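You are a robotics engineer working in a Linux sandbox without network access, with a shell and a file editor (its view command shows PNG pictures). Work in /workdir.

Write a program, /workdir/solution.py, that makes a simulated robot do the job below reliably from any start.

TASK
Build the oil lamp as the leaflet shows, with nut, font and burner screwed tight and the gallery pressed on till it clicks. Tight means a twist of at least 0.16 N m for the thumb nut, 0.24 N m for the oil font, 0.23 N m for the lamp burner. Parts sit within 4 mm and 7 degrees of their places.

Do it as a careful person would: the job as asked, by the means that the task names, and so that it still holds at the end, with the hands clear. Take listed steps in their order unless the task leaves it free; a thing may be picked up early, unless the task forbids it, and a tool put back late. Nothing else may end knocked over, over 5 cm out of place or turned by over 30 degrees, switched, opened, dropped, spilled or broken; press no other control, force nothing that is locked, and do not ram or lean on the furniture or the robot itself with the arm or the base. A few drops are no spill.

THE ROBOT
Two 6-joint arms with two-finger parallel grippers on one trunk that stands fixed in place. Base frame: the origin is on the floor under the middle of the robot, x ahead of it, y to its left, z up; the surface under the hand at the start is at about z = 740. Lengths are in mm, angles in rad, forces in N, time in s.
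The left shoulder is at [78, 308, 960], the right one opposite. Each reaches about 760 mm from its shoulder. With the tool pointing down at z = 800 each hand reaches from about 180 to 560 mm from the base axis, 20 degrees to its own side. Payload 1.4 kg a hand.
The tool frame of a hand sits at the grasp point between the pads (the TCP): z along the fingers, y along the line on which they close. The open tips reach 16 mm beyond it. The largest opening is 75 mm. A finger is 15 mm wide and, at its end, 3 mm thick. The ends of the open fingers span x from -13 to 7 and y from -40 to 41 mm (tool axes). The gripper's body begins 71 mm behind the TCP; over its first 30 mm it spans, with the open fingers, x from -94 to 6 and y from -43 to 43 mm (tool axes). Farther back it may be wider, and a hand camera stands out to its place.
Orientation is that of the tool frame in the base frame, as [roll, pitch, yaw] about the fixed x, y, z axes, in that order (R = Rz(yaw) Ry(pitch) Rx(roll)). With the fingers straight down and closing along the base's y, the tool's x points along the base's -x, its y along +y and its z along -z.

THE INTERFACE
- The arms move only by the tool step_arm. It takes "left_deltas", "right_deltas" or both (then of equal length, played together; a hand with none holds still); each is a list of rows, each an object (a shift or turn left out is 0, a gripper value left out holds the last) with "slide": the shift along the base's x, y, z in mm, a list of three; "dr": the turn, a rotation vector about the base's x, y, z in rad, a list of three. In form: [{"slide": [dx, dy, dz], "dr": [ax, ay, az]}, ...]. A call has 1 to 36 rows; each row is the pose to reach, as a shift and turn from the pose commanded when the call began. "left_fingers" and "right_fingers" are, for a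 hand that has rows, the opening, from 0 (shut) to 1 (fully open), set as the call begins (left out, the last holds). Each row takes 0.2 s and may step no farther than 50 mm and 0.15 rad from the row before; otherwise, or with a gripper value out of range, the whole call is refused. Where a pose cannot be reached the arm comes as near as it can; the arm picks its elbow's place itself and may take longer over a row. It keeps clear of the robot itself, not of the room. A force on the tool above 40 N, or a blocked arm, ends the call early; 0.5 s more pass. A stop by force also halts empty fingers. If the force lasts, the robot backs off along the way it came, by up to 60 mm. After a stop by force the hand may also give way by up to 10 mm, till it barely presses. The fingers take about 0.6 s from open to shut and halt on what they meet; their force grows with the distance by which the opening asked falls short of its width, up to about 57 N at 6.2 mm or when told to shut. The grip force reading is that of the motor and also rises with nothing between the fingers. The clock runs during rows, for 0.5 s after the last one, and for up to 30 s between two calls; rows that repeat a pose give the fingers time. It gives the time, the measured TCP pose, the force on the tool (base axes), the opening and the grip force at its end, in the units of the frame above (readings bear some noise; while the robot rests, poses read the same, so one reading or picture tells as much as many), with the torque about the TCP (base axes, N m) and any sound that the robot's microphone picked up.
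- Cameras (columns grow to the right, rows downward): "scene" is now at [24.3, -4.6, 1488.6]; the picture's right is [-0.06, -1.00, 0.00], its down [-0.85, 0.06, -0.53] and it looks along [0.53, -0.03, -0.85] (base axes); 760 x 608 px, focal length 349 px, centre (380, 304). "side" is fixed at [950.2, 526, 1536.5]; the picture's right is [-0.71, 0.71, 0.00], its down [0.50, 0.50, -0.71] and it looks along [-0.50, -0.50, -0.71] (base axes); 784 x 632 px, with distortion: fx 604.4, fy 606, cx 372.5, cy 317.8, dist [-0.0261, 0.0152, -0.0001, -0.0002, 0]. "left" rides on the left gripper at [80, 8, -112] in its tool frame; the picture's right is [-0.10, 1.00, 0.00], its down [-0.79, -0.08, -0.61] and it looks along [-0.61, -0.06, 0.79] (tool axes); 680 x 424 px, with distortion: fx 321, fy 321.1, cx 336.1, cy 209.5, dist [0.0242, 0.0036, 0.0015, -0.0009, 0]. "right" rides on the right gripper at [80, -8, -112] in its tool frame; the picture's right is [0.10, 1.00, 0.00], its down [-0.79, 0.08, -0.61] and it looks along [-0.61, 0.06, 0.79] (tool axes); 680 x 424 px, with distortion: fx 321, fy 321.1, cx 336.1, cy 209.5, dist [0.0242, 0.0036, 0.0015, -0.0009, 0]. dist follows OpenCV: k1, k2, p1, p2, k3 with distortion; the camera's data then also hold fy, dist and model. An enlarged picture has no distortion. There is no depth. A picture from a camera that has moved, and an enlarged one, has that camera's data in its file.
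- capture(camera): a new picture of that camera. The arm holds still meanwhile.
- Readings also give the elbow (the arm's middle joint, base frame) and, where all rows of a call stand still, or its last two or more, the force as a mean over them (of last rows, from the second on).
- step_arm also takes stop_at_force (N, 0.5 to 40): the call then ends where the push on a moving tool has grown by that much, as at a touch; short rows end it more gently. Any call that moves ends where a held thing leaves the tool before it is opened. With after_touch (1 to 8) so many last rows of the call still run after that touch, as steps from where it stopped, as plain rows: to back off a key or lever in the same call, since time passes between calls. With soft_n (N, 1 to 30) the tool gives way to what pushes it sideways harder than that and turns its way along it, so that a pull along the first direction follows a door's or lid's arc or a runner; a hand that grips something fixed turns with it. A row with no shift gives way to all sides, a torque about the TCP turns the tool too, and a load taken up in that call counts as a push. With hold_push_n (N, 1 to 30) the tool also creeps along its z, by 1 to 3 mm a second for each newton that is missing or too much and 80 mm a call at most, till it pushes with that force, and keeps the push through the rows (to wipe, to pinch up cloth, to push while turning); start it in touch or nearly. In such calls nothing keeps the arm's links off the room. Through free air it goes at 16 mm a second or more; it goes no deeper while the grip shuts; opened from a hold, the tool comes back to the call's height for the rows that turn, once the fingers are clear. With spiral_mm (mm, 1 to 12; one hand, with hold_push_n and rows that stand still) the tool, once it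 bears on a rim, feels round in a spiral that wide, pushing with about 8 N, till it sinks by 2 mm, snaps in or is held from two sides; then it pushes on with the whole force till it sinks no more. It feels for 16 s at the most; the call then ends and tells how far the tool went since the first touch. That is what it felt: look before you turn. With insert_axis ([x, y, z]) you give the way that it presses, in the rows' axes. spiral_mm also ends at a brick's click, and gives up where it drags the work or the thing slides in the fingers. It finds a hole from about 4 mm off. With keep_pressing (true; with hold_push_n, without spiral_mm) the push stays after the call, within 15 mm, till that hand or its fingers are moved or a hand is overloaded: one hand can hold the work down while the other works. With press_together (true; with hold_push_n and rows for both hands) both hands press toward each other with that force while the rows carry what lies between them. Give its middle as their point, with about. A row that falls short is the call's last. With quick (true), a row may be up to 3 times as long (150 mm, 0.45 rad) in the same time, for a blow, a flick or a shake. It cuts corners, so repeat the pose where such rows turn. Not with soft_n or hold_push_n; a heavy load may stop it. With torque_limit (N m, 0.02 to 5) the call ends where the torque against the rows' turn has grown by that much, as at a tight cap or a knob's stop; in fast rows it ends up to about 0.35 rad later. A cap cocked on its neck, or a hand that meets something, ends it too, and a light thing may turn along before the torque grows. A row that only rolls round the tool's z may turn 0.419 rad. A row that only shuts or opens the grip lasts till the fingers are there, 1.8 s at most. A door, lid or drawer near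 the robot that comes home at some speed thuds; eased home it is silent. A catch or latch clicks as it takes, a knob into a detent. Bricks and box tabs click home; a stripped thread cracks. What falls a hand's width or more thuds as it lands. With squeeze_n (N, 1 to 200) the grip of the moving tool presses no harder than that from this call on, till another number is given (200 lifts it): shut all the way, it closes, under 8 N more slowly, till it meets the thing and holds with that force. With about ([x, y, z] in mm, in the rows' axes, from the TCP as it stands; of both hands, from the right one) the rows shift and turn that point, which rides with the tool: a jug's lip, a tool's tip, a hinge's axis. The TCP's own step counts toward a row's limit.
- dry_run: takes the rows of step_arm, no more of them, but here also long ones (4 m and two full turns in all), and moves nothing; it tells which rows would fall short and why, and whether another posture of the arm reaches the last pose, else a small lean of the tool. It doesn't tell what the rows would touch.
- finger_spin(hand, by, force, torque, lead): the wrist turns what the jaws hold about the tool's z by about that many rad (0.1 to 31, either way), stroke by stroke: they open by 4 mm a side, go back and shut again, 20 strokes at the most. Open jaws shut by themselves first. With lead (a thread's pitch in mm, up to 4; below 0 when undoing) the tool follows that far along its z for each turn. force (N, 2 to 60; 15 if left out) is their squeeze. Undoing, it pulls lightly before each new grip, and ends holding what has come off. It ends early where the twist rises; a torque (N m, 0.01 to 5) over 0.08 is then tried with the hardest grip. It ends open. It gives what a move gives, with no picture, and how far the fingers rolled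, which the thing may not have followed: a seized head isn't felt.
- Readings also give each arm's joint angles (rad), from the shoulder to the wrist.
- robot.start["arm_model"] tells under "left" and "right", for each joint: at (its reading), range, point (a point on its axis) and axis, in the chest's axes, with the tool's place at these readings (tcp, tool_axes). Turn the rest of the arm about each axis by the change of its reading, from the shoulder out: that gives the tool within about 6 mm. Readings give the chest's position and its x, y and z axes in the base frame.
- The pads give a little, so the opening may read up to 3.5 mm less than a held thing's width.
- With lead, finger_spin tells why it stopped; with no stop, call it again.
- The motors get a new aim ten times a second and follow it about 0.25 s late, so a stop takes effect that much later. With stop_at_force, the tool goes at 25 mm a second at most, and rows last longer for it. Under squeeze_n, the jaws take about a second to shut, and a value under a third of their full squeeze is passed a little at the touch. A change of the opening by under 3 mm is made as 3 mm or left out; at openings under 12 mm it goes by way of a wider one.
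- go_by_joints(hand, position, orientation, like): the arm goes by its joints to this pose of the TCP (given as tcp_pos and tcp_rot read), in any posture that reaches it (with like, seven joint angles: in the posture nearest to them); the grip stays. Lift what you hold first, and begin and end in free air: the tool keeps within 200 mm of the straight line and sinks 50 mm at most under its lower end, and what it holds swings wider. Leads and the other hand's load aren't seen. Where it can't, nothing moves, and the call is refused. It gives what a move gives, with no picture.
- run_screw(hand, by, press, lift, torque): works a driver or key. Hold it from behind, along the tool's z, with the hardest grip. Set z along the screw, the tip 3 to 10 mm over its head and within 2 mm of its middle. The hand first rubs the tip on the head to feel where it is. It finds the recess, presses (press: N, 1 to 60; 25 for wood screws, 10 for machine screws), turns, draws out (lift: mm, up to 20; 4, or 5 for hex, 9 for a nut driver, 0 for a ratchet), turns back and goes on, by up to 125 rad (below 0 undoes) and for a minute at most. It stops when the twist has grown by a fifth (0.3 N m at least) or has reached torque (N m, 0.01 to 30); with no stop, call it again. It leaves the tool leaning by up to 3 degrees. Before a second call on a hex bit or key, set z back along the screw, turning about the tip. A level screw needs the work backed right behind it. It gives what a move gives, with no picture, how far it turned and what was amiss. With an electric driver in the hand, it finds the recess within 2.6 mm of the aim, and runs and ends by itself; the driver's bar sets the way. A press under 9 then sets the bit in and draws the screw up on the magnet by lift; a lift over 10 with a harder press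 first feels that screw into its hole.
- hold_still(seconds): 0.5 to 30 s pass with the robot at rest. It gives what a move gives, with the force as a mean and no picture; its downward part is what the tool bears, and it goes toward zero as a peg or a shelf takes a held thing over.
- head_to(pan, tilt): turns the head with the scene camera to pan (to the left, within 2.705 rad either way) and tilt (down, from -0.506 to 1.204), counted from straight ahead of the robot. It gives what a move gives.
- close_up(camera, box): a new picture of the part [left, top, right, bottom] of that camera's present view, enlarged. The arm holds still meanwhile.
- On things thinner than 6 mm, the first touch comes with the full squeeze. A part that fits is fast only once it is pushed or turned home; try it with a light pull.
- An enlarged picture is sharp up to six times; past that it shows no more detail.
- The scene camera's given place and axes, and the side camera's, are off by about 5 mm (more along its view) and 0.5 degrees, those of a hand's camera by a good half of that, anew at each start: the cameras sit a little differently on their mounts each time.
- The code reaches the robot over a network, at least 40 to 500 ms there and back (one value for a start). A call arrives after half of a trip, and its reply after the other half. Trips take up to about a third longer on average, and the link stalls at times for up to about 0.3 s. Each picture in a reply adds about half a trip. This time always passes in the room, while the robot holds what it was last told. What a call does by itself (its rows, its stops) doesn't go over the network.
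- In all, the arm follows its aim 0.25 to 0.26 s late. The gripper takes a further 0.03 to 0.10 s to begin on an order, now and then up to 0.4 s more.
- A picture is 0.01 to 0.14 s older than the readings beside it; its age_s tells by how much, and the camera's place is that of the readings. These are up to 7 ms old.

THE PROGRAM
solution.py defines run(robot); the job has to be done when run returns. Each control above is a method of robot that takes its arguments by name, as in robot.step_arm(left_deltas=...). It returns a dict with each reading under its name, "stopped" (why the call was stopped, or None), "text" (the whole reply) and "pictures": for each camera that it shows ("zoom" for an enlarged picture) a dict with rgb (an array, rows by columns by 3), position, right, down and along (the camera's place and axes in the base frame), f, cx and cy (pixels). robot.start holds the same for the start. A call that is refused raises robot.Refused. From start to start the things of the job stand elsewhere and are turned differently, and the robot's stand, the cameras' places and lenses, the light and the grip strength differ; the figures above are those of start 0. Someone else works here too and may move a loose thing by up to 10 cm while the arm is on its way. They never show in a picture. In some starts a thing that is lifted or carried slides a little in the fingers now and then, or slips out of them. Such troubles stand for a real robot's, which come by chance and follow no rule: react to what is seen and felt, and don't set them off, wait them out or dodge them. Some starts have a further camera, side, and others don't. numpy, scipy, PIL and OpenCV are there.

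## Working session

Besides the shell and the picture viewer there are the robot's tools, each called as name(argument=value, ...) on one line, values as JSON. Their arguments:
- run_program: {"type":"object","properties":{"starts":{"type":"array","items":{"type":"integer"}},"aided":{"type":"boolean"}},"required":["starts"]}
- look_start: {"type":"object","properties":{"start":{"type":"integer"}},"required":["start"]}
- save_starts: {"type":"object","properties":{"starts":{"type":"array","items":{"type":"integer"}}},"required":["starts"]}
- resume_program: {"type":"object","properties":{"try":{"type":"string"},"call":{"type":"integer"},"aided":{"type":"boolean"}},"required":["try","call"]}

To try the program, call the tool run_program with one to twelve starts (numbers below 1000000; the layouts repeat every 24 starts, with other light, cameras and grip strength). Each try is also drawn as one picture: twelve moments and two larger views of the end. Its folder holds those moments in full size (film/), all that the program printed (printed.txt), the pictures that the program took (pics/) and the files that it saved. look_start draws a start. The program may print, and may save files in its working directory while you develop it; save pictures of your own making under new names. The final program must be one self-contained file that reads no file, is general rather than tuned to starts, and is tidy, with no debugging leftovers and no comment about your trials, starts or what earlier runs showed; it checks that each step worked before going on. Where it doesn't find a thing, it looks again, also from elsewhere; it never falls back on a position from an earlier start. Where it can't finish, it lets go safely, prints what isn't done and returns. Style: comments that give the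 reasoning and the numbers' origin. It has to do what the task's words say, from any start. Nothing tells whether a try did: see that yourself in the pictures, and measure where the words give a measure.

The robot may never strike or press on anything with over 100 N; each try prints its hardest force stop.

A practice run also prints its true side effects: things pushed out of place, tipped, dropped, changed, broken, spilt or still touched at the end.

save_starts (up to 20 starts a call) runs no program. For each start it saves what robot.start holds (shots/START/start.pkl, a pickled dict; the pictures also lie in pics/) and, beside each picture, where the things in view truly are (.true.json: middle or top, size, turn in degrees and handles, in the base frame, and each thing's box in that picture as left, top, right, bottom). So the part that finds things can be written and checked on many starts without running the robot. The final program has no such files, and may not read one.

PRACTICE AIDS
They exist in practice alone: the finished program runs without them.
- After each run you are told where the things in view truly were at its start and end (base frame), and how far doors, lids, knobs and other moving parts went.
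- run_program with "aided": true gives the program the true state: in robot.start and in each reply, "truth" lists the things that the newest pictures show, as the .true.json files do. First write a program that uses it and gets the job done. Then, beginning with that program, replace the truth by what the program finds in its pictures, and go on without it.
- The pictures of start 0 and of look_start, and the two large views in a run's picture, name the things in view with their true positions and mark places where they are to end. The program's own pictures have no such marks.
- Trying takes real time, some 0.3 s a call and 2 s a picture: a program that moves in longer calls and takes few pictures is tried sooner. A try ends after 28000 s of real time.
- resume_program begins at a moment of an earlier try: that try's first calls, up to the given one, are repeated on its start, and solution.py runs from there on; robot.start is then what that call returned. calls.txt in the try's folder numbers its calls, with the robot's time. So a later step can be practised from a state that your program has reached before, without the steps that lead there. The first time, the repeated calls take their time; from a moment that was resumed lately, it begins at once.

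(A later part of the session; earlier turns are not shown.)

```bash
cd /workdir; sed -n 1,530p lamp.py
```

```text
"""Builds the oil lamp of the leaflet with the two-armed robot.

The arms are soft and their readings are off by degrees, while the parts fit to a millimetre or
two. So all is done by sight: the outline of each part is matched to the edges in the pictures,
and one Kalman filter keeps the poses of the things together with the errors of the arms and
cameras. One hand works, the other watches from the side.

The base is first set down midway before the robot, where both arms can reach the top of the
finished lamp. Then each part is fetched, put on, screwed or pressed, and checked. Whatever is
not where it should be is looked for again, and stood upright if it has fallen.

Units are mm, rad, N and N m; a pose is a 4 x 4 matrix.
"""
from collections import namedtuple
from functools import cached_property, partial

import cv2
import numpy as np
from scipy.sparse.csgraph import dijkstra
from scipy.spatial import ConvexHull
from scipy.spatial.distance import cdist
from scipy.spatial.transform import Rotation

DEG = np.pi / 180
TABLE = 740.0
SIDE = {'left': 1, 'right': -1}
OTHER = {'left': 'right', 'right': 'left'}
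EYE = np.eye(4)


class Trouble(Exception):
    """A step did not go as planned; the robot has to look again before it goes on."""


# ---------------------------------------------------------------------------- geometry

def rot(vector):
    return cv2.Rodrigues(np.array(vector, float))[0]


def rotvec(R):
    return Rotation.from_matrix(R).as_rotvec()


def axis_turn(k, angle):
    """The rotation about the k-th axis. Like most of what follows, it also takes arrays."""
    R = np.zeros(np.shape(angle) + (3, 3))
    i, j, c, s = (k + 1) % 3, (k + 2) % 3, np.cos(angle), np.sin(angle)
    R[..., k, k], R[..., i, i], R[..., j, j], R[..., i, j], R[..., j, i] = 1, c, c, -s, s
    return R


rx, ry, rz = [partial(axis_turn, k) for k in range(3)]


def pose(R, p=0):
    T = np.zeros(np.broadcast_shapes(R.shape[:-2], np.shape(p)[:-1]) + (4, 4))
    T[..., :3, :3], T[..., :3, 3], T[..., 3, 3] = R, p, 1
    return T


def shift(p):
    return pose(EYE[:3, :3], p)


def up(dz):
    return shift(np.multiply.outer(dz, EYE[2, :3]))


def spin(angle):
    return pose(rz(angle))


def inv(T):
    return pose(T[:3, :3].T, -T[:3, :3].T @ T[:3, 3])


def apply(T, points):
    return np.asarray(points) @ T[:3, :3].T + T[:3, 3]


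def norm(v):
    return np.linalg.norm(v, axis=-1)


def unit(v):
    return v / np.maximum(norm(v), 1e-9)[..., None]


def step_of(x):
    """The pose of a small step x = [turn, shift]."""
    return pose(rot(x[:3]), x[3:])


def nudge(T, x):
    """T turned about its own origin and shifted, both in the outer axes."""
    return pose(rot(x[:3]) @ T[:3, :3], T[:3, 3] + x[3:])


def difference(T, T0):
    """The nudge that takes T0 to T."""
    return np.r_[rotvec(T[:3, :3] @ T0[:3, :3].T), T[:3, 3] - T0[:3, 3]]


def twists(p, R=EYE[:3, :3]):
    """As columns, the spatial twists of turning about p and of shifting, along the axes R."""
    B = np.zeros((6, 6))
    B[:3, :3] = B[3:, 3:] = R
    B[3:, :3] = np.cross(p, R.T).T
    return B


def yaw_of(T):
    return np.arctan2(T[1, 0], T[0, 0])


def tilt_of(T):
    return np.arccos(np.clip(T[..., 2, 2], -1, 1))


def level(T):
    """T stood upright, with its turn about the vertical kept."""
    return pose(rz(np.arctan2(T[1, 0] - T[0, 1], T[0, 0] + T[1, 1])), T[:3, 3])


def wrap(angle):
    return (angle + np.pi) % (2 * np.pi) - np.pi


def joined(rows, last):
    """The rows with one more column."""
    shape = np.broadcast_shapes(np.shape(rows)[:-1], np.shape(last))
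    return np.concatenate([np.broadcast_to(rows, shape + np.shape(rows)[-1:]),
                           np.broadcast_to(last, shape)[..., None]], -1)


def grid(*values):
    """Each combination of the values, as a row."""
    return np.stack(np.meshgrid(*values, indexing='ij'), -1).reshape(-1, len(values))


# ---------------------------------------------------------------------------- the arms' build

# Link lengths and joint ranges as in robot.start['arm_model'], without its idle third joint.
UPPER_ARM, FOREARM, CRANK, WRIST_LINK = 264.0, np.hypot(245, 60), np.arctan2(60, 245), 74.0
WRIST = np.array([-44.0, 0, -166.3])
LOWEST = np.array([-2.58, -1.536, CRANK + 0.12, -1.536, -1.536, -2.059])
HIGHEST = np.array([2.58, 2.059, 3.054, 1.536, 1.536, 2.059])
# N m per rad, measured as the joints' lag behind their command under known loads.
STIFFNESS = np.array([80.0, 80, 80, 10, 10, 10])


def shoulder(hand):
    return np.array([60.0, 300 * SIDE[hand], 960])


def linkage(hand, q):
    """The tool's pose, and a point on each joint's axis with that axis."""
    pan, lift, elbow, pitch, yaw, roll = np.moveaxis(q, -1, 0)
    Z = rz(pan)
    p1 = shoulder(hand) + 20 * Z[..., 0]
    p2 = p1 + UPPER_ARM * (Z @ ry(lift))[..., 2]
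    p3 = p2 + FOREARM * (Z @ ry(lift + elbow - CRANK))[..., 2]
    R3 = Z @ ry(lift + elbow + pitch)
    p4 = p3 + WRIST_LINK * R3[..., 2]
    R = R3 @ rx(yaw) @ rz(roll)
    axes = np.stack([Z[..., 2], Z[..., 1], Z[..., 1], Z[..., 1], R3[..., 0], R[..., 2]], -2)
    return pose(R, p4 - R @ WRIST), np.stack([shoulder(hand) + 0 * p1, p1, p2, p3, p4, p4], -2), axes


def bends(joints, axes):
    """The corners of the arm: the forearm is cranked at the elbow, and a motor juts from the wrist."""
    run = joints[..., 3, :] - joints[..., 2, :]
    crank = np.sin(CRANK) * (np.sin(CRANK) * run + np.cos(CRANK) * np.cross(run, axes[..., 2, :]))
    corners = joints[..., [1, 2, 2, 3, 4, 4], :]
    corners[..., 2, :] += crank
    corners[..., 5, :] -= 75 * axes[..., 4, :]
    return corners


def forward(hand, q):
    return linkage(hand, q)[0]


def inverse(hand, T):
    """The joint angles of a tool pose, elbow up. If it is too far, the elbow is straight."""
    x, y, z = np.moveaxis(T[..., :3, 3] + T[..., :3, :3] @ WRIST - shoulder(hand), -1, 0)
    pan = np.arctan2(y, x)
    M = rz(-pan) @ T[..., :3, :3]
    pitch = np.arctan2(M[..., 0, 2], M[..., 2, 2]) % (2 * np.pi)
    out, high = np.hypot(x, y) - 20 - WRIST_LINK * np.sin(pitch), z - WRIST_LINK * np.cos(pitch)
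    c = np.clip((out ** 2 + high ** 2 - UPPER_ARM ** 2 - FOREARM ** 2) / (2 * UPPER_ARM * FOREARM), -1, 1)
    bend = np.arccos(c)
    lift = np.arctan2(out, high) - np.arctan2(FOREARM * np.sin(bend), UPPER_ARM + FOREARM * c)
    return np.stack([pan, lift, bend + CRANK, pitch - lift - bend - CRANK,
                     np.arcsin(np.clip(-M[..., 1, 2], -1, 1)), np.arctan2(M[..., 1, 0], M[..., 1, 1])], -1)


def in_range(q, margin=0.05):
    return ((q > LOWEST + margin) & (q < HIGHEST - margin)).all(-1)


def joint_torques(hand, q, force, point):
    """What a force on a point of the tool does to each joint."""
    T, P, A = linkage(hand, q)
    return np.cross(A, apply(T, point) - P) @ force / 1000


def weight_torques(T, P, A):
    """The same for the arm's own weight; rough masses do, as their effect is calibrated."""
    middles = np.vstack([P[0], (P[1:4] + P[2:5]) / 2, P[4], apply(T, [-30, 0, -110])])
    kg = np.array([0, 1.2, 0.9, 0.45, 0.4, 0.8])
    moments = np.array([kg[j:] @ (middles[j:] - P[j]) for j in range(6)])
    return (np.cross(moments, [0, 0, -9.81e-3]) * A).sum(1)


def heading(hand, point):
    d = point[..., :2] - shoulder(hand)[:2]
    return np.arctan2(d[..., 1], d[..., 0])


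def distance(hand, point):
    return norm(point[..., :2] - shoulder(hand)[:2])


def lean(azimuth, tilt):
    """The fingers pointing down, tilted toward an azimuth, and closing on a level line."""
    return rz(azimuth) @ ry(np.pi - tilt)


def azimuth_of(tool):
    return np.arctan2(-tool[..., 0, 1], tool[..., 1, 1])


# ---------------------------------------------------------------------------- shapes

class Turned:
    """A body of revolution. Its profile runs counter-clockwise in (r, z); a third number marks
    a corner that is rounded and shows no line."""

    def __init__(self, profile):
        self.p = np.array([v[:2] for v in profile], float)
        self.sharp = np.array([len(v) == 2 for v in profile])
        self.d = np.roll(self.p, -1, 0) - self.p
        self.n = unit(np.c_[self.d[:, 1], -self.d[:, 0]])
        self.corner_n = unit(self.n + np.roll(self.n, 1, 0))
        self.faces = np.flatnonzero(2 * self.p[:, 0] + self.d[:, 0] > 0)
        self.centre = np.array([0, 0, (self.p[:, 1].max() + self.p[:, 1].min()) / 2])
        self.reach = norm(self.p - self.centre[1:]).max()
        self.points = self.swing(self.p, np.arange(4)[:, None] * np.pi / 2).reshape(-1, 3)

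    @staticmethod
    def swing(flat, angle):
        """Profile points or normals, turned about the axis."""
        return np.stack(np.broadcast_arrays(flat[..., 0] * np.cos(angle), flat[..., 0] * np.sin(angle),
                                            flat[..., 1]), -1)

    def along(self, i, spacing):
        count = max(1, round(norm(self.d[i]) / spacing))
        return self.p[i] + (np.arange(count)[:, None] + 0.5) / count * self.d[i]

    def edges(self, eye, spacing):
        """Points of the lines that show from the eye, with their tangents and surface normals."""
        out = []
        rho, azimuth = np.hypot(eye[0], eye[1]), np.arctan2(eye[1], eye[0])
        for i, (r, z) in enumerate(self.p):
            if r > 0:
                count = max(12, int(2 * np.pi * r / spacing))
                a = (np.arange(count) + 0.5) * 2 * np.pi / count
                toward = np.c_[rho * np.cos(a) - r, np.full(count, eye[2] - z)]
                before, after = toward @ self.n[i - 1] > 0, toward @ self.n[i] > 0
                a = azimuth + a[before | after if self.sharp[i] else before != after]
                out.append((self.swing(self.p[i], a), self.swing(EYE[0, :2], a + np.pi / 2),
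                            self.swing(self.corner_n[i], a)))
            nr, nz = self.n[i]
            grazing = nr * r - nz * (eye[2] - z)
            if i in self.faces and abs(grazing) < abs(nr) * rho:
                points = self.along(i, spacing)
                for sign in (1, -1):
                    a = np.full(len(points), azimuth + sign * np.arccos(grazing / (nr * rho)))
                    out.append((self.swing(points, a), self.swing(unit(self.d[i]), a),
                                self.swing(self.n[i], a)))
        return [np.vstack(column) for column in zip(*out)]

    def hides(self, X, eye):
        """Which of the sight lines from the points X to the eye cut one of its cones."""
        D = eye - X
        p, d, n = self.p[self.faces], self.d[self.faces], self.n[self.faces]
        A, B, C = [(u[:, :2] * v[:, :2]).sum(1)[:, None] for u, v in ((D, D), (X, D), (X, X))]
        e, g, m = (n * p).sum(1) - n[:, 1] * X[:, 2:], -n[:, 1] * D[:, 2:], n[:, 0] ** 2
        a, b, c = m * A - g * g, m * B - e * g, m * C - e * e
        square = np.where(m < 1e-9, 0, b * b - a * c)
        hit = np.zeros(len(X), bool)
        for sign in (1, -1):
            t = (sign * np.sqrt(np.abs(square)) - b) / np.where(np.abs(a) < 1e-9, 1e-9, a)
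            r = np.sqrt(np.abs(A * t * t + 2 * B * t + C)) - p[:, 0]
            z = X[:, 2:] + t * D[:, 2:] - p[:, 1]
            share = (r * d[:, 0] + z * d[:, 1]) / (d * d).sum(1)
            hit |= ((square >= 0) & (t > 0) & (t < 1) & (share >= 0) & (share <= 1)
                    & (np.abs(r * n[:, 0] + z * n[:, 1]) < 0.05)).any(1)
        return hit

    def skin(self, spacing):
        """Points all over the surface, with their normals."""
        out = []
        for i in self.faces:
            for point in self.along(i, spacing):
                a = np.linspace(0, 2 * np.pi, max(4, int(2 * np.pi * point[0] / spacing)), False)
                out.append(np.c_[self.swing(point, a + i), self.swing(self.n[i], a + i)])
        return np.vstack(out)

    @cached_property
    def distances(self):
        """The distance to it over (r, z) in half millimetres; z begins 80 mm below its foot."""
        outside = np.ones((680, 300), np.uint8)
        cv2.fillPoly(outside, [np.round((self.p + [0, 80]) * 32).astype(np.int32)], 0, shift=4)
        return cv2.distanceTransform(outside, cv2.DIST_L2, cv2.DIST_MASK_PRECISE) / 2

    def gap(self, X):
        return self.distances[(2 * X[:, 2] + 160.5).clip(0, 679).astype(int),
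                              (2 * np.hypot(X[:, 0], X[:, 1]) + 0.5).clip(0, 299).astype(int)]


class Convex:
    """The convex body round some points."""

    def __init__(self, points):
        self.points = np.array(points, float)
        self.planes = ConvexHull(self.points).equations
        self.centre = (self.points.min(0) + self.points.max(0)) / 2
        self.reach = norm(self.points - self.centre).max()

    def hides(self, X, eye):
        height = X @ self.planes[:, :3].T + self.planes[:, 3]
        rate = (eye - X) @ self.planes[:, :3].T
        t = -height / np.where(np.abs(rate) < 1e-9, 1e-9, rate)
        return np.where(rate < 0, t, 0).max(1).clip(0) < np.where(rate > 0, t, 1).min(1).clip(None, 1)


class Box(Convex):
    """A box round the origin; core holds its half sides."""

    def __init__(self, *sides):
        self.core = np.array(sides) / 2
        super().__init__((np.array(list(np.ndindex(2, 2, 2))) * 2 - 1) * self.core)

    def along(self, k, spacing):
        count = max(1, round(2 * self.core[k] / spacing))
        return ((np.arange(count) + 0.5) * 2 / count - 1) * self.core[k]

    def edges(self, eye, spacing):
        out = []
        for k in range(3):
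            axis, run = EYE[k, :3], self.along(k, spacing)[:, None]
            for corner in self.points[self.points[:, k] > 0] * (1 - axis):
                out.append((corner + run * axis, 0 * run + axis, 0 * run + unit(np.sign(corner))))
        return [np.vstack(column) for column in zip(*out)]

    def skin(self, spacing):
        out = []
        for k in range(3):
            face = np.insert(grid(*[self.along(j, spacing) for j in range(3) if j != k]), k, 0, 1)
            out += [np.c_[face + side * self.core, 0 * face + side] for side in (EYE[k, :3], -EYE[k, :3])]
        return np.vstack(out)

    def gap(self, X):
        return norm((np.abs(X) - self.core).clip(0))


def turned(*profile):
    return Turned(profile), EYE


def slab(depth, width, height, T=EYE):
    return Box(depth, width, height), T @ up(height / 2)


def bar(start, end, radius, azimuth=0.0):
    """A round bar between two points (r, z) of the half plane at an azimuth."""
    d = np.subtract(end, start)
    shape = Turned([(0, 0), (radius, 0), (radius, norm(d)), (0, norm(d))])
    return shape, spin(azimuth) @ pose(ry(np.arctan2(*d)), [start[0], 0, start[1]])


class Grip:
    """Where the pads close: at a height on the part, over a width, so deep along the tool's z,
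    and on its axis or on a wall that far out."""

    def __init__(self, height, width, depth, out=0.0):
        self.height, self.width, self.out = height, width, out
        self.point = np.array([1.0, 0, depth])      # the pads' middle lies at x = 1
        self.opening = min(75, width + 16)

    def tool(self, T, azimuth, tilt):
        """The tool's pose that takes a part at T."""
        R = lean(azimuth, tilt)
        return pose(R, apply(T, [0, 0, self.height]) + self.out * R[..., 1] - R @ self.point)


class Part:
    """A thing's shape and how to handle it. Its frame has z along its axis, from its foot.

    seat is the height of its foot over the table in the finished lamp, mouth the height at
    which it begins to go on. A part with a twist is screwed down the last mm, its thread.
    period is the turn after which it looks the same, 0 if it is round. A search turns it in
    steps of turn_step, which is finer for faint edges and for the plate's close pairs of edges.
    """

    def __init__(self, pieces, colours, grips=(), seat=0.0, mouth=168.0, kg=0.03, squeeze=200,
                 thread=0.0, twist=0.0, period=0.0, reversible=False, glass=False, turn_step=0.13):
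        self.pieces, self.colours, self.grips = pieces, colours.split(), grips
        # Sight puts a part on the lamp 1.4 to 3 mm above its true height, and all goes by sight.
        self.seat, self.mouth = seat and seat + 2, mouth + 2
        self.rest, self.twist, self.kg, self.squeeze = self.seat + thread, twist, kg, squeeze
        self.period, self.reversible, self.glass = period, reversible, glass
        self.turn_step = turn_step
        self.body = [(shape, P) for shape, P in pieces if P[2, 2] > 0.8]
        self.trim = [(shape, P) for shape, P in pieces if P[2, 2] <= 0.8]       # spokes, knob
        corners = np.vstack([apply(P, shape.points) for shape, P in pieces])
        self.height, self.radius = corners[:, 2].max(), norm(corners[:, :2]).max()
        self.middle = np.array([0, 0, self.height / 2])
        self.reach = norm(corners - self.middle).max()
        self.spacing = np.clip(self.reach / 6, 3, 10)
        self.skin = self.surface(self.spacing)
        # The centre of mass, as an integral over the surface (Gauss), and its height over the
        # table for each degree of tilt: the part comes to rest in the dips of that curve.
        z, nz = self.surface(self.spacing / 3)[:, [2, 5]].T
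        self.mass_centre = np.array([0, 0, (z * z * nz).sum() / (2 * z * nz).sum()])
        rim = np.vstack([apply(P, shape.points) for shape, P in self.body]) - self.mass_centre
        tilts = np.arange(181)[:, None] * DEG
        self.rise = (norm(rim[:, :2]) * np.sin(tilts) - rim[:, 2] * np.cos(tilts)).max(1)

    def surface(self, spacing):
        skins = [(shape.skin(spacing), P) for shape, P in self.pieces]
        return np.vstack([np.c_[apply(P, s[:, :3]), s[:, 3:] @ P[:3, :3].T] for s, P in skins])

    def resting_tilt(self, tilt, rocking=2):
        """The tilt at which it comes to rest when it is let go at a tilt, if it rocks by so
        many degrees on the way."""
        k = round(tilt / DEG)
        while True:
            lower = min(range(max(0, k - rocking), min(180, k + rocking) + 1), key=lambda j: self.rise[j])
            if self.rise[lower] >= self.rise[k]:
                return k * DEG
            k = lower

    def lying(self, R, xy=(0, 0), floor=TABLE):
        """Its pose when it is turned by R and touches the floor, its centre of mass over xy."""
        height = np.interp(tilt_of(R) / DEG, np.arange(181), self.rise)
        return pose(R, joined(xy, floor + height) - R @ self.mass_centre)


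def wall_grips(height, thickness, depth, radius):
    return [Grip(height, thickness, depth, side * radius) for side in (1, -1)]


# The profiles were measured in close pictures from several sides, the seats and mouths on the
# built lamp, the weights from the arm's sag. The parts stand in the leaflet's order. Low parts
# are held by the fingers' last 6 mm, to keep the tips off what lies below.
PARTS = {
    'base': Part([slab(130, 130, 20), turned((0, 20), (4, 20), (4, 167.7, 0), (2.8, 169.7), (0, 169.7))],
                 'green brass', [Grip(135, 8, 0)], kg=0.8, period=np.pi / 2, turn_step=0.05),
    'dome': Part([turned((4.5, 0), (28, 0), (28, 8.8), (20.2, 16), (11, 19.5, 0), (4.5, 20))],
                 'brass', [Grip(7.5, 56, 10.5)], seat=20, kg=0.09, squeeze=30),
    'black ring': Part([turned((4.5, 0), (10, 0, 0), (17, 2), (17, 12), (10, 14, 0), (4.5, 14))],
                       'dark', [Grip(8, 34, 10.5)], seat=40, squeeze=30, reversible=True),
    'stem': Part([turned((4.5, 0), (13.4, 0), (19.9, 7.1, 0), (19.9, 17.8, 0), (11.5, 32.2, 0),
                         (13.1, 38), (4.5, 38))],
                 'pale', [Grip(13, 40, 7)], seat=54, kg=0.05, squeeze=30),
    'brass ring': Part([turned((4.5, 0), (8, 0, 0), (14, 2), (14, 10), (8, 12, 0), (4.5, 12))],
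                       'brass', [Grip(7.5, 28, 10.5)], seat=92, squeeze=30, reversible=True),
    'bead': Part([turned((4.5, 0), (12.1, 0), (18.7, 6.2), (18.7, 17.8), (12.1, 24), (4.5, 24))],
                 'green', [Grip(12, 37.4, 8)], seat=104, squeeze=30, reversible=True),
    'cup': Part([turned((4.5, 0), (13, 0), (25, 6.7), (25, 14.1), (4.5, 14.1))],
                'brass', [Grip(10, 50, 10)], seat=128, kg=0.07, squeeze=30),
    'nut': Part([turned((5.5, 0), (14, 0), (14, 12), (4.4, 12), (4.4, 1.2))],
                'pale blue', [Grip(7.5, 28, 10.5)], seat=143, thread=7, twist=0.16),
    'font': Part([turned((0, 0), (17.3, 0), (17.3, 5), (30.8, 13.2, 0), (33.2, 17.4, 0), (36, 27.4),
                         (33.2, 36.8, 0), (30.6, 42.8, 0), (21.4, 50, 0), (13.5, 50), (13.5, 71),
                         (12.6, 72), (9.4, 72), (9.4, 60), (0, 60))],
                 'pale brass', [Grip(62, 27, 8), Grip(2.5, 34.6, 12.5)], seat=156, thread=4, twist=0.24, kg=0.18),
    'holder': Part([turned((14.2, 0), (21.2, 0), (21.2, 11.8), (14.2, 11.8)),
                    turned((52.2, 15.2), (62.8, 15.2), (62.8, 25.7), (61.1, 25.7), (58.8, 17.7),
                           (52.2, 17.7))]
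                   + [bar(*ends, 1.5, (45 + 90 * k) * DEG) for k in range(4)
                      for ends in (((21, 6), (39, 6)), ((39, 6), (53, 15)))],
                   'brass', [Grip(8, 42.4, 10.5)] + wall_grips(22.5, 3, 12.5, 61.5),
                   seat=206, mouth=228, kg=0.08, period=np.pi / 2),
    'burner': Part([turned((0, 0), (19.7, 0), (19.7, 16.2), (6, 16.2), (6, 39), (5.3, 41.5),
                           (4.1, 41.5), (4.1, 20), (0, 20)),
                    bar((19.7, 10), (29.5, 10), 1.3), bar((29.5, 10), (32.3, 10), 5.2)],
                   'brass', [Grip(10, 39.4, 9)], seat=218, mouth=228, thread=4, twist=0.23, period=2 * np.pi),
    'wick': Part([turned((6.5, 0), (9.1, 0), (9.1, 24), (6.5, 24))],
                 'pale', [Grip(16, 18.2, 9)], seat=234, mouth=259.5, kg=0.005, squeeze=8, reversible=True),
    'gallery': Part([turned((10, 0), (24.2, 0), (24.2, 22), (22.6, 22), (22.6, 8), (10, 8))],
                    'copper', [Grip(14, 48.4, 8)], seat=234, mouth=258, squeeze=30),
    'spreader': Part([turned((0, 0), (2.7, 0), (2.7, 13.3), (7, 13.3), (7, 25.5), (9.1, 25.5),
                             (9.1, 27.5), (0, 27.5))],
                     'pale blue', [Grip(25, 18.2, 9), Grip(18, 14, 10.5)], seat=245, mouth=259.5, kg=0.01,
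                     squeeze=15),
    'chimney': Part([turned((17.7, 0), (19.7, 0), (19.7, 14, 0), (22.5, 26, 0), (22.5, 34.5, 0),
                            (15.9, 57, 0), (15.9, 112.2), (13.8, 112.2), (13.8, 57, 0), (17.7, 14, 0))],
                    'pale blue', [Grip(90, 31.8, 0)], seat=242, mouth=256, squeeze=30, glass=True, turn_step=0.07),
    'shade': Part([turned((54, 0), (57.2, 0), (57.2, 11.3), (52.4, 32.1, 0), (41.2, 51.3, 0),
                          (29.1, 61), (29.1, 76), (25.9, 76), (25.9, 58), (54, 11.3, 0))],
                  'pale', [Grip(69, 58.2, 9)] + wall_grips(6, 3.2, 9, 55.6), seat=224, mouth=231.7, kg=0.15),
    'crown': Part([turned((22.1, 0), (24.5, 0), (24.5, 7), (29.8, 7), (29.8, 19), (27.3, 19))],
                  'brass', [Grip(14.5, 59.6, 10.5)], seat=293, mouth=300, squeeze=30),
    'block': Part([slab(50, 50, 20)], 'wood', period=np.pi / 2),
    'leaflet': Part([slab(4, 424, 303, pose(ry(31 * DEG)))], 'pale', period=2 * np.pi),
}
ORDER = [name for name, part in PARTS.items() if part.seat]

# The gripper, from the task's figures and its own camera's pictures: (z, thickness, back edge)
# along a finger, whose front edge runs at x = 7.
FINGER_SECTIONS = np.array([(-62, 25, -62), (-18, 11, -30), (16, 3.5, -5)])
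TIPS = np.array([7.0, 0, 16])       # where leaning fingertips touch
FINGER = Convex([(x, y, z) for z, thick, back in FINGER_SECTIONS for x in (7, back) for y in (0, thick)])
SLIDE = Convex(grid([-95, -40], [0, 25], [-62, -46]))
PALM = Convex([(x, y, z) for x in (-94, 6) for y in (-43, 43) for z in (-62, -88)])
MOTOR = Turned([(0, 0), (29, 0), (29, 100), (0, 100)])
# What the links may hide, taken generously; the elbow has a wide bracket.
LINKS = [Turned([(0, -0.8 * r), (r, -0.8 * r), (r, length + 0.8 * r), (0, length + 0.8 * r)])
         for length, r in ((UPPER_ARM, 62), (60, 62), (245, 44), (WRIST_LINK, 40), (75, 36))]
CAMERA = Convex(np.vstack([grid([0], [-8, 8], [-97, -113]), grid([68, 108], [-24, 24], [-102, -142])]))


def hand_pieces(width):
    sides = [np.diag([1.0, side, 1, 1]) @ shift([0, width / 2, 0]) for side in (1, -1)]
    return [(PALM, EYE), (MOTOR, shift([-44, 0, -190]))] + [(shape, T) for shape in (FINGER, SLIDE) for T in sides]
```

```bash
cd /workdir; sed -n 530,1080p lamp.py
```

```text
    return [(PALM, EYE), (MOTOR, shift([-44, 0, -190]))] + [(shape, T) for shape in (FINGER, SLIDE) for T in sides]


def arm_pieces(hand, q):
    _, joints, axes = linkage(hand, q)
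    corners = bends(joints, axes)
    return [(link, pose(np.c_[np.cross(axes[1], run), axes[1], run], start))
            for link, run, start in zip(LINKS, unit(np.diff(corners, axis=0)), corners)]


# ---------------------------------------------------------------------------- pictures

class View:
    """One picture, free of distortion, with the pose that the robot states for its camera."""

    def __init__(self, camera, stated, f, c, rgb):
        self.camera, self.stated, self.f, self.c, self.rgb = camera, stated, f, c, rgb
        self.size = np.array(rgb.shape[1::-1])
        self.smaller = {}

    @classmethod
    def of(cls, camera, picture):
        axes = np.array([picture['right'], picture['down'], picture['along']]).T
        f = np.array([picture['f'], picture.get('fy', picture['f'])])
        c = np.array([picture['cx'], picture['cy']]) - 0.5      # pixel 0 spans 0 to 1
        rgb = np.ascontiguousarray(picture['rgb'])
        if 'dist' in picture:
            rgb = cv2.undistort(rgb, np.array([[f[0], 0, c[0]], [0, f[1], c[1]], [0, 0, 1]]),
                                np.array(picture['dist'], float))
        return cls(camera, pose(Rotation.from_matrix(axes).as_matrix(), picture['position']), f, c, rgb)

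    def coarse(self, part, depth):
        """A copy so small that a search may turn a part that far off in steps of its turn_step:
        its ends then move by 3.6 pixels, about the width of an edge."""
        level = round(np.log(part.reach * part.turn_step * self.f[0] / max(depth, 60) / 3.6) / np.log(1.5))
        if level > 0 and level not in self.smaller:
            size = (self.size / 1.5 ** level).astype(int)
            scale = size / self.size
            self.smaller[level] = View(self.camera, self.stated, self.f * scale, (self.c + 0.5) * scale - 0.5,
                                       cv2.resize(self.rgb, size.tolist(), interpolation=cv2.INTER_AREA))
        return self.smaller.get(level, self)

    def project(self, X):
        return X[..., :2] / np.maximum(X[..., 2:], 1) * self.f + self.c

    def inside(self, X, border=4):
        uv = self.project(X)
        return (X[..., 2] > 20) & ((uv > border) & (uv < self.size - 1 - border)).all(-1)

    def sample(self, image, X):
        u, v = np.round(self.project(X)).astype(int).clip(0, self.size - 1).T
        return image[v, u]

    @cached_property
    def gradient(self):
        """Of the logarithm, so that shade doesn't weaken an edge, in units of the grain."""
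        image = cv2.GaussianBlur(np.log(self.rgb.astype(np.float32) + 40), (0, 0), 0.9)
        gx, gy = cv2.Sobel(image, -1, 1, 0, scale=1 / 8), cv2.Sobel(image, -1, 0, 1, scale=1 / 8)
        grain = max(float(np.median(norm(gx[::3, ::3]))), 0.002)
        return gx / grain, gy / grain

    @cached_property
    def edge_maps(self):
        """For 12 directions, how surely an edge faces that way, from 0 to 255, a little spread."""
        gx, gy = self.gradient
        xx, xy, yy = (gx * gx).sum(2), (gx * gy).sum(2), (gy * gy).sum(2)
        maps = []
        for a in np.arange(12) * np.pi / 12:
            c, s = float(np.cos(a)), float(np.sin(a))
            share = (c * c * xx + 2 * c * s * xy + s * s * yy) / (xx + yy + 9)
            maps.append(cv2.convertScaleAbs(cv2.GaussianBlur(np.square(np.square(share)), (0, 0), 1.3), alpha=255))
        maps = np.array(maps)
        maps[:, [0, -1]] = maps[:, :, [0, -1]] = 0
        return maps


def unhidden(X, pieces):
    """Which of the points no piece hides; all in the camera's frame."""
    seen = np.ones(len(X), bool)
    for shape, T in pieces:
        centre = apply(T, shape.centre)
        near = seen & (norm(np.cross(unit(X), centre)) < shape.reach)
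        if near.any():
            back = inv(T)
            seen[near] = ~shape.hides(apply(back, X[near]), back[:3, 3])
    return seen


def placed(pieces, T):
    return [(shape, T @ P) for shape, P in pieces]


class Outline:
    """The lines of some pieces that a view should show: points X in the camera's frame, and the
    lines' normals in the picture. The thing is at T, and others may hide it."""

    def __init__(self, view, pieces, T, others=(), most=150):
        self.view, self.T = view, T
        pieces = placed(pieces, T)
        spacing = 4 * max(norm(T[:3, 3]), 60) / view.f[0]      # 4 pixels
        found = []
        for shape, P in pieces:
            X, tangent, normal = shape.edges(inv(P)[:3, 3], spacing)
            found.append((apply(P, X), tangent @ P[:3, :3].T, normal @ P[:3, :3].T))
        X, tangent, normal = [np.vstack(column) for column in zip(*found)]
        keep = np.flatnonzero(view.inside(X))
        keep = keep[::len(keep) // (2 * most) + 1]
        keep = keep[unhidden(X[keep] + 0.15 * normal[keep], pieces + list(others))]
        self.X = X[keep]
        self.uv = view.project(self.X)
        run = unit(view.project(self.X + 0.05 * tangent[keep]) - self.uv)
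        self.normal = np.c_[run[:, 1], -run[:, 0]]

    def __len__(self):
        return len(self.X)

    def scan(self, shifts, maps=None):
        """How well the outline lies on edges after each of many shifts in space."""
        maps = self.view.edge_maps if maps is None else maps
        width, height = self.view.size
        X, shifts = self.X.astype(np.float32), shifts.astype(np.float32)
        scale = 1 / np.maximum(X[:, 2] + shifts[:, 2:], 1)
        u, v = [((X[:, k] + shifts[:, k, None]) * scale * float(self.view.f[k]) + float(self.view.c[k] + 0.5))
                .clip(0, self.view.size[k] - 1).astype(np.int32) for k in (0, 1)]
        facing = np.round(np.arctan2(self.normal[:, 1], self.normal[:, 0]) * 12 / np.pi).astype(int) % 12
        return maps.take((facing * height + v) * width + u).mean(1) / 255

    def slopes(self, X, normal):
        """Pixels along the normals per nudge of the thing."""
        a = normal * self.view.f / X[:, 2:]
        g = np.c_[a, -(a * X[:, :2]).sum(1) / X[:, 2]]
        return np.c_[np.cross(X - self.T[:3, 3], g), g]

    def match(self, tolerance):
        """Pairs each point with the edge across it, within about so many pixels. Gives the share
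        of points that have one, and the normal equations of the nudge that lays them on it."""
        tolerance = max(tolerance, 0.12 * self.view.f[0] / norm(self.T[:3, 3]))     # the profiles' error
        reach = np.ceil(2.2 * tolerance) + 1
        offsets = np.arange(-reach, reach + 1)
        at = (self.uv[:, None] + offsets[:, None] * self.normal[:, None]).astype(np.float32)
        gx, gy = [cv2.remap(g, at[..., 0], at[..., 1], cv2.INTER_LINEAR) for g in self.view.gradient]
        nx, ny = self.normal[:, 0, None, None], self.normal[:, 1, None, None]
        across, askew = norm(gx * nx + gy * ny), norm(gy * nx - gx * ny)[:, 1:-1]
        left, mid, right = across[:, :-2], across[:, 1:-1], across[:, 2:]
        peak = (mid > left) & (mid >= right) & (mid > 2.2) & (askew < 0.45 * mid + 0.7)
        vertex = offsets[1:-1] + 0.5 * (left - right) / np.minimum(left - 2 * mid + right, -1e-6)
        miss = np.where(peak, vertex, 0)
        weight = peak * mid / (mid + 4) * np.exp(-0.5 * (miss / tolerance) ** 2)
        best = np.arange(len(self)), weight.argmax(1)
        miss, weight = miss[best], weight[best]
        # Neighbours err alike, so an outline counts as 60 points at the most.
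        A = self.slopes(self.X, self.normal)
        weighted = A.T * weight / (max(0.6, tolerance / 2) ** 2 * max(1, len(self) / 60))
        return (weight > 0.25).mean(), weighted @ A, weighted @ miss

    def doubt(self):
        """However sharp a fit, the shapes and lenses leave its nudge this covariance. Depth
        comes from the breadth, which is off by 0.1 mm, so it is poor for a thin thing."""
        middle = self.X.mean(0)
        breadth = np.sqrt(np.linalg.eigvalsh(np.cov(self.uv.T))[0] + 1) * middle[2] / self.view.f[0]
        along = np.r_[0, 0, 0, middle * (0.002 + 0.1 / breadth)]
        return np.diag([0.002] * 3 + [0.1] * 3) ** 2 + np.outer(along, along)


TOLERANCES = (5, 3.5, 2.5, 1.8, 1.3, 1.0)       # pixels, from a rough start to a close fit
FEWEST_POINTS = 14
SEEN = 0.5      # a thing in its place has 0.7 to 0.95 of its outline on edges, a chance fit under 0.4


def fitting(shares):
    return sum(share > SEEN for share in shares.values())


# ---------------------------------------------------------------------------- what is where

# The errors of an arm: for each joint an offset, a sag per N m, a backlash and a drift with the
# posture; then the pose of its foot and of its camera. Their usual values and their spread come
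# from a calibration against things at known places.
OFFSET, SAG, PLAY, DRIFT, FOOT, LENS = [slice(6 * k, 6 * k + 6) for k in range(6)]
DRIFT_SPREAD = np.array([0.05, 0.03, 0.04, 0.06, 0.07, 0.06]) * DEG
ARM_USUAL = np.r_[np.zeros(6), np.array([0, 0.05, 0.05, 0.3, 0.9, 0, 0.11, 0, 0, 0, 0.05, 0.04]) * DEG,
                  np.zeros(7), -0.8 * DEG, np.zeros(10)]
ARM_SPREAD = np.r_[np.array([1.5, 1, 1, 2.5, 2.5, 2.5, 0, 0.03, 0.06, 0.2, 0.5, 0,
                             0.04, 0.02, 0.02, 0.02, 0.04, 0.03]) * DEG, DRIFT_SPREAD,
                   0.5 * DEG, 0.6 * DEG, 0, 10, 10, 4, [0.3 * DEG] * 3, [3] * 3]


class World:
    """An extended Kalman filter over the errors of the arms and cameras and the poses of the
    things. A thing's pose is kept in the frame of what bears it: the table (None), a hand or
    the base. So a held part and the lamp are known to each other far better than to the room."""

    def __init__(self, mounts):
        self.mount = mounts
        self.slot, count = {}, 0
        for key in [*SIDE, 'scene', *PARTS]:
            self.slot[key] = slice(count, count + (36 if key in SIDE else 6))
            count = self.slot[key].stop
        self.P = np.zeros((count, count))
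        self.error = {hand: ARM_USUAL.copy() for hand in SIDE} | {'scene': np.zeros(6)}
        self.local, self.parent, self.last_seen = {}, {}, {}
        self.q, self.width = {}, {}
        self.play = {hand: np.zeros(6) for hand in SIDE}
        for hand in SIDE:
            self.widen(hand, ARM_SPREAD)
        self.widen('scene', [0.6 * DEG] * 3 + [7] * 3)

    def widen(self, key, spread):
        self.P[self.slot[key], self.slot[key]] += np.diag(np.square(spread))

    def loosen(self, name, tilt=0.0, turn=0.0, side=0.0, axial=0.0):
        """Allows for a thing having moved, in its own axes."""
        self.widen(name, [tilt, tilt, turn * bool(PARTS[name].period), side, side, axial])

    def stray(self, name, across, high=0.0):
        """Allows for a thing having moved across the table, however it lies."""
        axes = self.pose(name)[:3, :3]
        self.P[self.slot[name], self.slot[name]][3:, 3:] += axes.T @ np.diag([across, across, high]) ** 2 @ axes

    def jostle(self, name, mm):
        """Allows for a thing having been touched, where it lies or on the lamp."""
        flat = abs(self.pose(name)[2, 2]) > 0.999 and self.parent[name] is None
        self.loosen(name, tilt=0 if flat else 0.02 * mm, turn=0.015 * mm)
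        self.stray(name, mm, 0 if flat else mm / 3)

    def lose(self, name):
        if name in self.local:
            self.last_seen[name] = self.middle(name)
        self.forget(name)

    def forget(self, name):
        self.P[self.slot[name]] = self.P[:, self.slot[name]] = 0
        self.local.pop(name, None)
        self.parent.pop(name, None)

    def put(self, name, T, parent=None, **spread):
        local = inv(self.pose(parent)) @ T
        self.forget(name)
        self.local[name], self.parent[name] = local, parent
        self.loosen(name, **spread)

    def turn_over(self, name):
        """Takes the other end of a part for its foot."""
        self.put(name, self.pose(name) @ pose(rx(np.pi), 2 * PARTS[name].middle), self.parent[name])
        self.jostle(name, 3)

    def middle(self, name):
        return apply(self.pose(name), PARTS[name].middle)

    def on_axis(self, height):
        return apply(self.pose('base'), [0, 0, height])

    def on_lamp(self, name):
        return inv(self.pose('base')) @ self.pose(name)

    def lamp_top(self, without=None):
        return max([PARTS['base'].height] + [self.local[name][2, 3] + PARTS[name].height
                                             for name in self.borne_by('base') if name != without])

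    def borne_by(self, parent):
        return [name for name in self.local if self.parent[name] == parent]

    def move_arm(self, hand, q):
        """Takes a new reading: the backlash changes sides, and the drift is drawn anew in part."""
        step = q - self.q.get(hand, q)
        self.q[hand] = q
        self.play[hand] = np.clip(self.play[hand] - step / 0.002, -1, 1)
        kept = np.exp(-np.abs(step) / 0.05 - norm(step) / 0.5)
        self.error[hand][DRIFT] *= kept
        k = self.slot[hand].start + np.arange(36)[DRIFT]
        self.P[k] *= kept[:, None]
        self.P[:, k] *= kept
        self.P[k, k] += (1 - kept ** 2) * DRIFT_SPREAD ** 2

    def load_torques(self, hand, q):
        return sum((joint_torques(hand, q, [0, 0, -9.81 * PARTS[name].kg],
                                  apply(self.local[name], PARTS[name].mass_centre))
                    for name in self.borne_by(hand)), np.zeros(6))

    def foot(self, hand):
        p = shoulder(hand) - [0, 0, 40]
        return shift(p) @ step_of(self.error[hand][FOOT]) @ shift(-p)

    def joint_error(self, hand, q):
        """True less read joint angles, and the torques that bend the arm."""
        e = self.error[hand]
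        torques = weight_torques(*linkage(hand, q + e[OFFSET])) + self.load_torques(hand, q)
        return e[OFFSET] + e[SAG] * torques + e[PLAY] * self.play[hand] + e[DRIFT], torques

    def reading_for(self, hand, T):
        """The joint readings at which the tool truly is at T."""
        q = inverse(hand, inv(self.foot(hand)) @ T)
        return q - self.joint_error(hand, q - self.error[hand][OFFSET])[0]

    def pose(self, key):
        if key is None:
            return EYE
        if key in SIDE:
            return self.foot(key) @ forward(key, self.q[key] + self.joint_error(key, self.q[key])[0])
        return self.pose(self.parent[key]) @ self.local[key]

    def frame(self, key):
        """A pose, with its twist per unit of each entry of the state."""
        J = np.zeros((6, len(self.P)))
        if key is None:
            return EYE, J
        if key in SIDE:
            error, torques = self.joint_error(key, self.q[key])
            T, points, axes = linkage(key, self.q[key] + error)
            foot = self.foot(key)
            points, axes = apply(foot, points), axes @ foot[:3, :3].T
            S = np.c_[axes, np.cross(points, axes)].T
            J[:, self.slot[key]][:, :30] = np.c_[S, S * torques, S * self.play[key], S,
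                                                 twists(points[0] - [0, 0, 40])]
            return foot @ T, J
        T, J = self.frame(self.parent[key])
        T = T @ self.local[key]
        J[:, self.slot[key]] = twists(T[:3, 3], T[:3, :3])
        return T, J

    def camera(self, camera, stated=None):
        """The same for a camera; the head's stays put, and needs its stated pose."""
        if camera == 'scene':
            T, J = nudge(stated, self.error['scene']), self.frame(None)[1]
            J[:, self.slot['scene']] = twists(T[:3, 3])
            return T, J
        T, J = self.frame(camera)
        T = T @ self.mount[camera] @ step_of(self.error[camera][LENS])
        J[:, self.slot[camera]][:, LENS] = twists(T[:3, 3], T[:3, :3])
        return T, J

    def eye(self, view):
        return self.camera(view.camera, view.stated)[0]

    def screens(self, view):
        """By name, the pieces that can hide something, in the camera's frame."""
        back = inv(self.eye(view))
        out = {hand: placed(hand_pieces(self.width[hand]) + [(CAMERA, EYE)] * (hand != view.camera),
                            back @ self.pose(hand))
               + placed(arm_pieces(hand, self.q[hand]), back @ self.foot(hand)) for hand in SIDE}
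        return out | {name: placed(PARTS[name].pieces, back @ self.pose(name))
                      for name in self.local if not PARTS[name].glass}

    def outlines(self, view, names, most):
        """For the things in sight: the outline, and its nudge per unit of the state."""
        C, Jc = self.camera(view.camera, view.stated)
        screens, out = self.screens(view), {}
        owners = np.array([key for key, pieces in screens.items() for _ in pieces])
        pieces = [piece for pieces in screens.values() for piece in pieces]
        centres = np.array([apply(T, shape.centre) for shape, T in pieces])
        spans = np.array([shape.reach for shape, _ in pieces]) / norm(centres)
        spans = np.where(spans < 1, np.arcsin(spans.clip(0, 1)), np.pi)
        for name in names:
            part = PARTS[name]
            T, J = self.frame(name)
            seen = inv(C) @ T
            middle = apply(seen, part.middle)
            if not view.inside(middle, -1.5 * part.reach * view.f[0] / max(middle[2], 20)):
                continue
            apart = np.arccos((unit(centres) @ unit(middle)).clip(-1, 1))
            near = (apart < spans + np.arcsin(min(1, part.reach / norm(middle)))) & (owners != name)
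            outline = Outline(view, part.pieces, seen, [pieces[k] for k in np.flatnonzero(near)], most)
            if len(outline) >= FEWEST_POINTS:
                out[name] = outline, np.linalg.solve(twists(T[:3, 3], C[:3, :3]), J - Jc)
        return out

    def pair_up(self, view, names):
        """Finds each outline roughly, in as wide a window as its uncertainty asks for. Of the
        likely places it takes those that agree best with one error of the camera."""
        found, sure = [], []
        for name, (outline, J) in self.outlines(view, names, 50).items():
            middle = outline.X.mean(0)
            H = outline.slopes(np.array([middle, middle]), np.eye(2)) @ J
            spread = np.sqrt(np.diag(H @ self.P @ H.T).max())
            if spread < 2:
                sure.append(name)
            span = np.arange(0, min(3.2 * spread + 5, 160), 2.0)
            moves = grid(*[np.r_[-span[:0:-1], span]] * 2)
            score = outline.scan(np.c_[moves * middle[2] / view.f, 0 * moves[:, 0]])
            score = (score - min(np.median(score), 0.15)) * min(1, len(outline) / 50) ** 0.5
            square = score.reshape(2 * len(span) - 1, -1).astype(np.float32)
            peaks = np.flatnonzero((square == cv2.dilate(square, np.ones((3, 3)))).ravel()
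                                   & (score > max(0.1, score.max() / 2)))
            peaks = peaks[np.argsort(-score[peaks])[:25]]
            if len(peaks):
                found.append((name, H, moves[peaks], score[peaks], 1.5 + 0.02 * np.ptp(outline.uv, axis=0).max()))
        if not found:
            return sure, []
        found.sort(key=lambda entry: -entry[3][0])
        H = np.vstack([entry[1] for entry in found])
        prior = H @ self.P @ H.T + np.diag(np.repeat([entry[4] for entry in found], 2) ** 2)
        seeds = sorted((-score, i, j) for i, entry in enumerate(found) for j, score in enumerate(entry[3][:3]))
        best = 0, []
        for _, first, choice in seeds[:20]:
            mean, C, total, pairs = np.zeros(len(H)), prior, 0, []
            for i in sorted(range(len(found)), key=lambda i: i != first):
                name, slopes, moves, scores, _ = found[i]
                k = slice(2 * i, 2 * i + 2)
                weight, miss = np.linalg.inv(C[k, k]), moves - mean[k]
                chi = (miss @ weight * miss).sum(1)
                gain = np.where(chi < 16, scores - 0.012 * chi, -1)
                j = choice if i == first else gain.argmax()
                if gain[j] >= 0.1:
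                    total += gain[j] ** 2
                    pairs.append((name, slopes / 2, moves[j] / 2))      # good to 2 pixels
                    K = C[:, k] @ weight
                    mean, C = mean + K @ miss[j], C - K @ C[k]
            if total > best[0]:
                best = total, pairs
        return list(dict.fromkeys([pair[0] for pair in best[1]] + sure)), [pair[1:] for pair in best[1]]

    def observe(self, view, names=None, least=1):
        """Fits the state to a picture, unless fewer than least things fit then. Gives, for each
        thing that it should show, the share of the outline that lies on edges."""
        names = list(self.local) if names is None else names
        errors, poses = {key: e.copy() for key, e in self.error.items()}, dict(self.local)

        def move_to(x):
            self.error = {key: e + x[self.slot[key]] for key, e in errors.items()}
            self.local = {name: T @ step_of(x[self.slot[name]]) for name, T in poses.items()}

        def solve(rows, x):
            H = np.vstack([row[0] for row in rows])
            miss = np.concatenate([row[1] for row in rows]) + H @ x
            S = H @ self.P @ H.T + np.eye(len(miss))
            K = np.linalg.solve(S, H @ self.P).T
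            move_to(K @ miss)
            return K @ miss, K @ H

        x, gain = np.zeros(len(self.P)), np.zeros_like(self.P)
        paired, rows = self.pair_up(view, names)
        if rows:
            x = solve(rows, x)[0]
        for tolerance in TOLERANCES:
            rows = []
            for outline, J in self.outlines(view, paired, 150).values():
                share, information, pull = outline.match(tolerance)
                if share > 0.35:
                    C = np.linalg.inv(information + np.diag([0.1] * 3 + [1e-5] * 3))
                    whiten = np.linalg.inv(np.linalg.cholesky(C + outline.doubt()))
                    rows.append((whiten @ J, whiten @ C @ pull))
            if not rows:
                break
            x, gain = solve(rows, x)
        shares = {name: outline.match(1.3)[0] for name, (outline, _) in self.outlines(view, names, 150).items()}
        if rows and fitting(shares) >= least:
            self.P = self.P - gain @ self.P
            self.P = (self.P + self.P.T) / 2
        else:
            move_to(0 * x)
        return shares


# ---------------------------------------------------------------------------- looking for things

def tints(view):
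    """Log red / green, log blue / green and log brightness of each pixel."""
    L = np.log(cv2.GaussianBlur(view.rgb, (0, 0), 1).astype(np.float32) + 8)
    return np.dstack([L[..., 0] - L[..., 1], L[..., 2] - L[..., 1], L.mean(2)])


def colour_masks(tint):
    """From tints taken against the table's, which rids them of light and colour cast. The bounds
    enclose the materials' measured tints in warm and cold light. Steel and glass show the table's blue."""
    red, blue, bright = np.moveaxis(tint, 2, 0)
    return {'blue': np.hypot(red, blue) < 0.14,
            'pale': (np.hypot(red - 0.21, blue + 0.2) < 0.17) & (bright > -0.7),
            'dark': (np.hypot(red - 0.12, blue + 0.1) < 0.22) & (bright < -0.3),
            'brass': (blue < -0.35) & (red > 0) & (red < -0.6 * blue),
            'copper': (blue < -0.15) & (red > np.maximum(0.35, -0.7 * blue)),
            'green': (blue < -0.1) & (red < -0.03),
            'wood': (np.hypot(red - 0.38, blue + 0.5) < 0.17) & (bright > -0.4)}


class Table:
    """The rectangle of the blue table top, as the head sees it."""

    def __init__(self, view):
        xs, ys = np.arange(100, 1200, 5.0), np.arange(-900, 1000, 5.0)
        xy = grid(xs, ys)
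        X = apply(inv(view.stated), joined(xy, TABLE))
        tint = view.sample(tints(view), X)
        ahead = (np.abs(xy - [500, 0]) < [150, 350]).all(1)
        tint -= np.median(tint[ahead], 0)
        # Halfway between the table's blue and grey, which lies 0.4 lower on this scale.
        blue = (view.inside(X) & (tint[:, 1] - tint[:, 0] > -0.2)).reshape(len(xs), -1).astype(np.uint8)
        labels = cv2.connectedComponents(cv2.morphologyEx(blue, cv2.MORPH_OPEN, np.ones((5, 5))))[1].ravel()
        top = xy[labels == np.bincount(labels[ahead & (labels > 0)]).argmax()]
        middle, sides, angle = cv2.minAreaRect(top.astype(np.float32))
        quarters = round(angle / 90)
        self.T = pose(rz((angle - 90 * quarters) * DEG), [*middle, TABLE])
        self.half = np.roll(sides, quarters) / 2

    def margin(self, xy):
        """How far points lie within the edges."""
        return (self.half - np.abs((xy - self.T[:2, 3]) @ self.T[:2, :2])).min(-1)

    def points(self, step, margin=0.0):
        """A grid over the part of it that an arm can reach."""
        xy = grid(*[np.linspace(margin - h, h - margin, int(2 * (h - margin) / step) + 2) for h in self.half])
        xy = xy @ self.T[:2, :2].T + self.T[:2, 3]
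        return xy[np.minimum(distance('left', xy), distance('right', xy)) < 800]


def best_shift(view, eye, pieces, T, axes, reaches, maps=None, others=()):
    """Slides a thing from T along two axes of the room, to where it lies best on edges."""
    outline = Outline(view, pieces, inv(eye) @ T, others, most=50)
    if len(outline) < FEWEST_POINTS:
        return 0, T
    step = 2.5 * outline.X[:, 2].mean() / view.f[0]         # the width of a ridge in the edge maps
    shifts = grid(*[np.linspace(-r, r, 2 * int(r / step) + 1) for r in reaches]) @ axes
    score = outline.scan(shifts @ eye[:3, :3], maps)
    return score.max(), shift(shifts[score.argmax()]) @ T


def distinct(candidates, count):
    """The best few of some (score, pose, ...) that differ in place or tilt, without their scores."""
    kept = []
    for score, T, *rest in sorted(candidates, key=lambda candidate: -candidate[0]):
        if score < 0.12 or len(kept) == count:
            break
        if all(norm(T[:3, 3] - U[:3, 3]) > 10 or T[:3, 2] @ U[:3, 2] < 0.9 for U, *_ in kept):
            kept.append((T, *rest))
    return kept


def turns_at(part, tilt):
    """A part at a tilt, toward all sides."""
    return list(rz(np.arange(0, 2 * np.pi, part.turn_step / max(np.sin(tilt), 1e-3))) @ ry(tilt))


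def turns_of(part, fallen):
    """The ways in which a part may be turned: upright, or also in each way that it can lie."""
    step = part.turn_step
    if part is PARTS['leaflet']:        # it faces the robot
        return list(rz(np.arange(-0.5, 0.5, step / 2)))
    turns = list(rz(np.arange(0, part.period, step))) if part.period and not part.trim else [rz(0)]
    if fallen and part.seat:
        for tilt in sorted({part.resting_tilt(k * DEG) for k in range(0, 91 if part.reversible else 181, 2)} - {0}):
            turns += turns_at(part, tilt)
    return turns


class Search:
    """Looks in one picture for things whose places are not known."""

    def __init__(self, world, table, view):
        self.world, self.table, self.view = world, table, view
        self.eye = world.eye(view)
        self.back = inv(self.eye)
```

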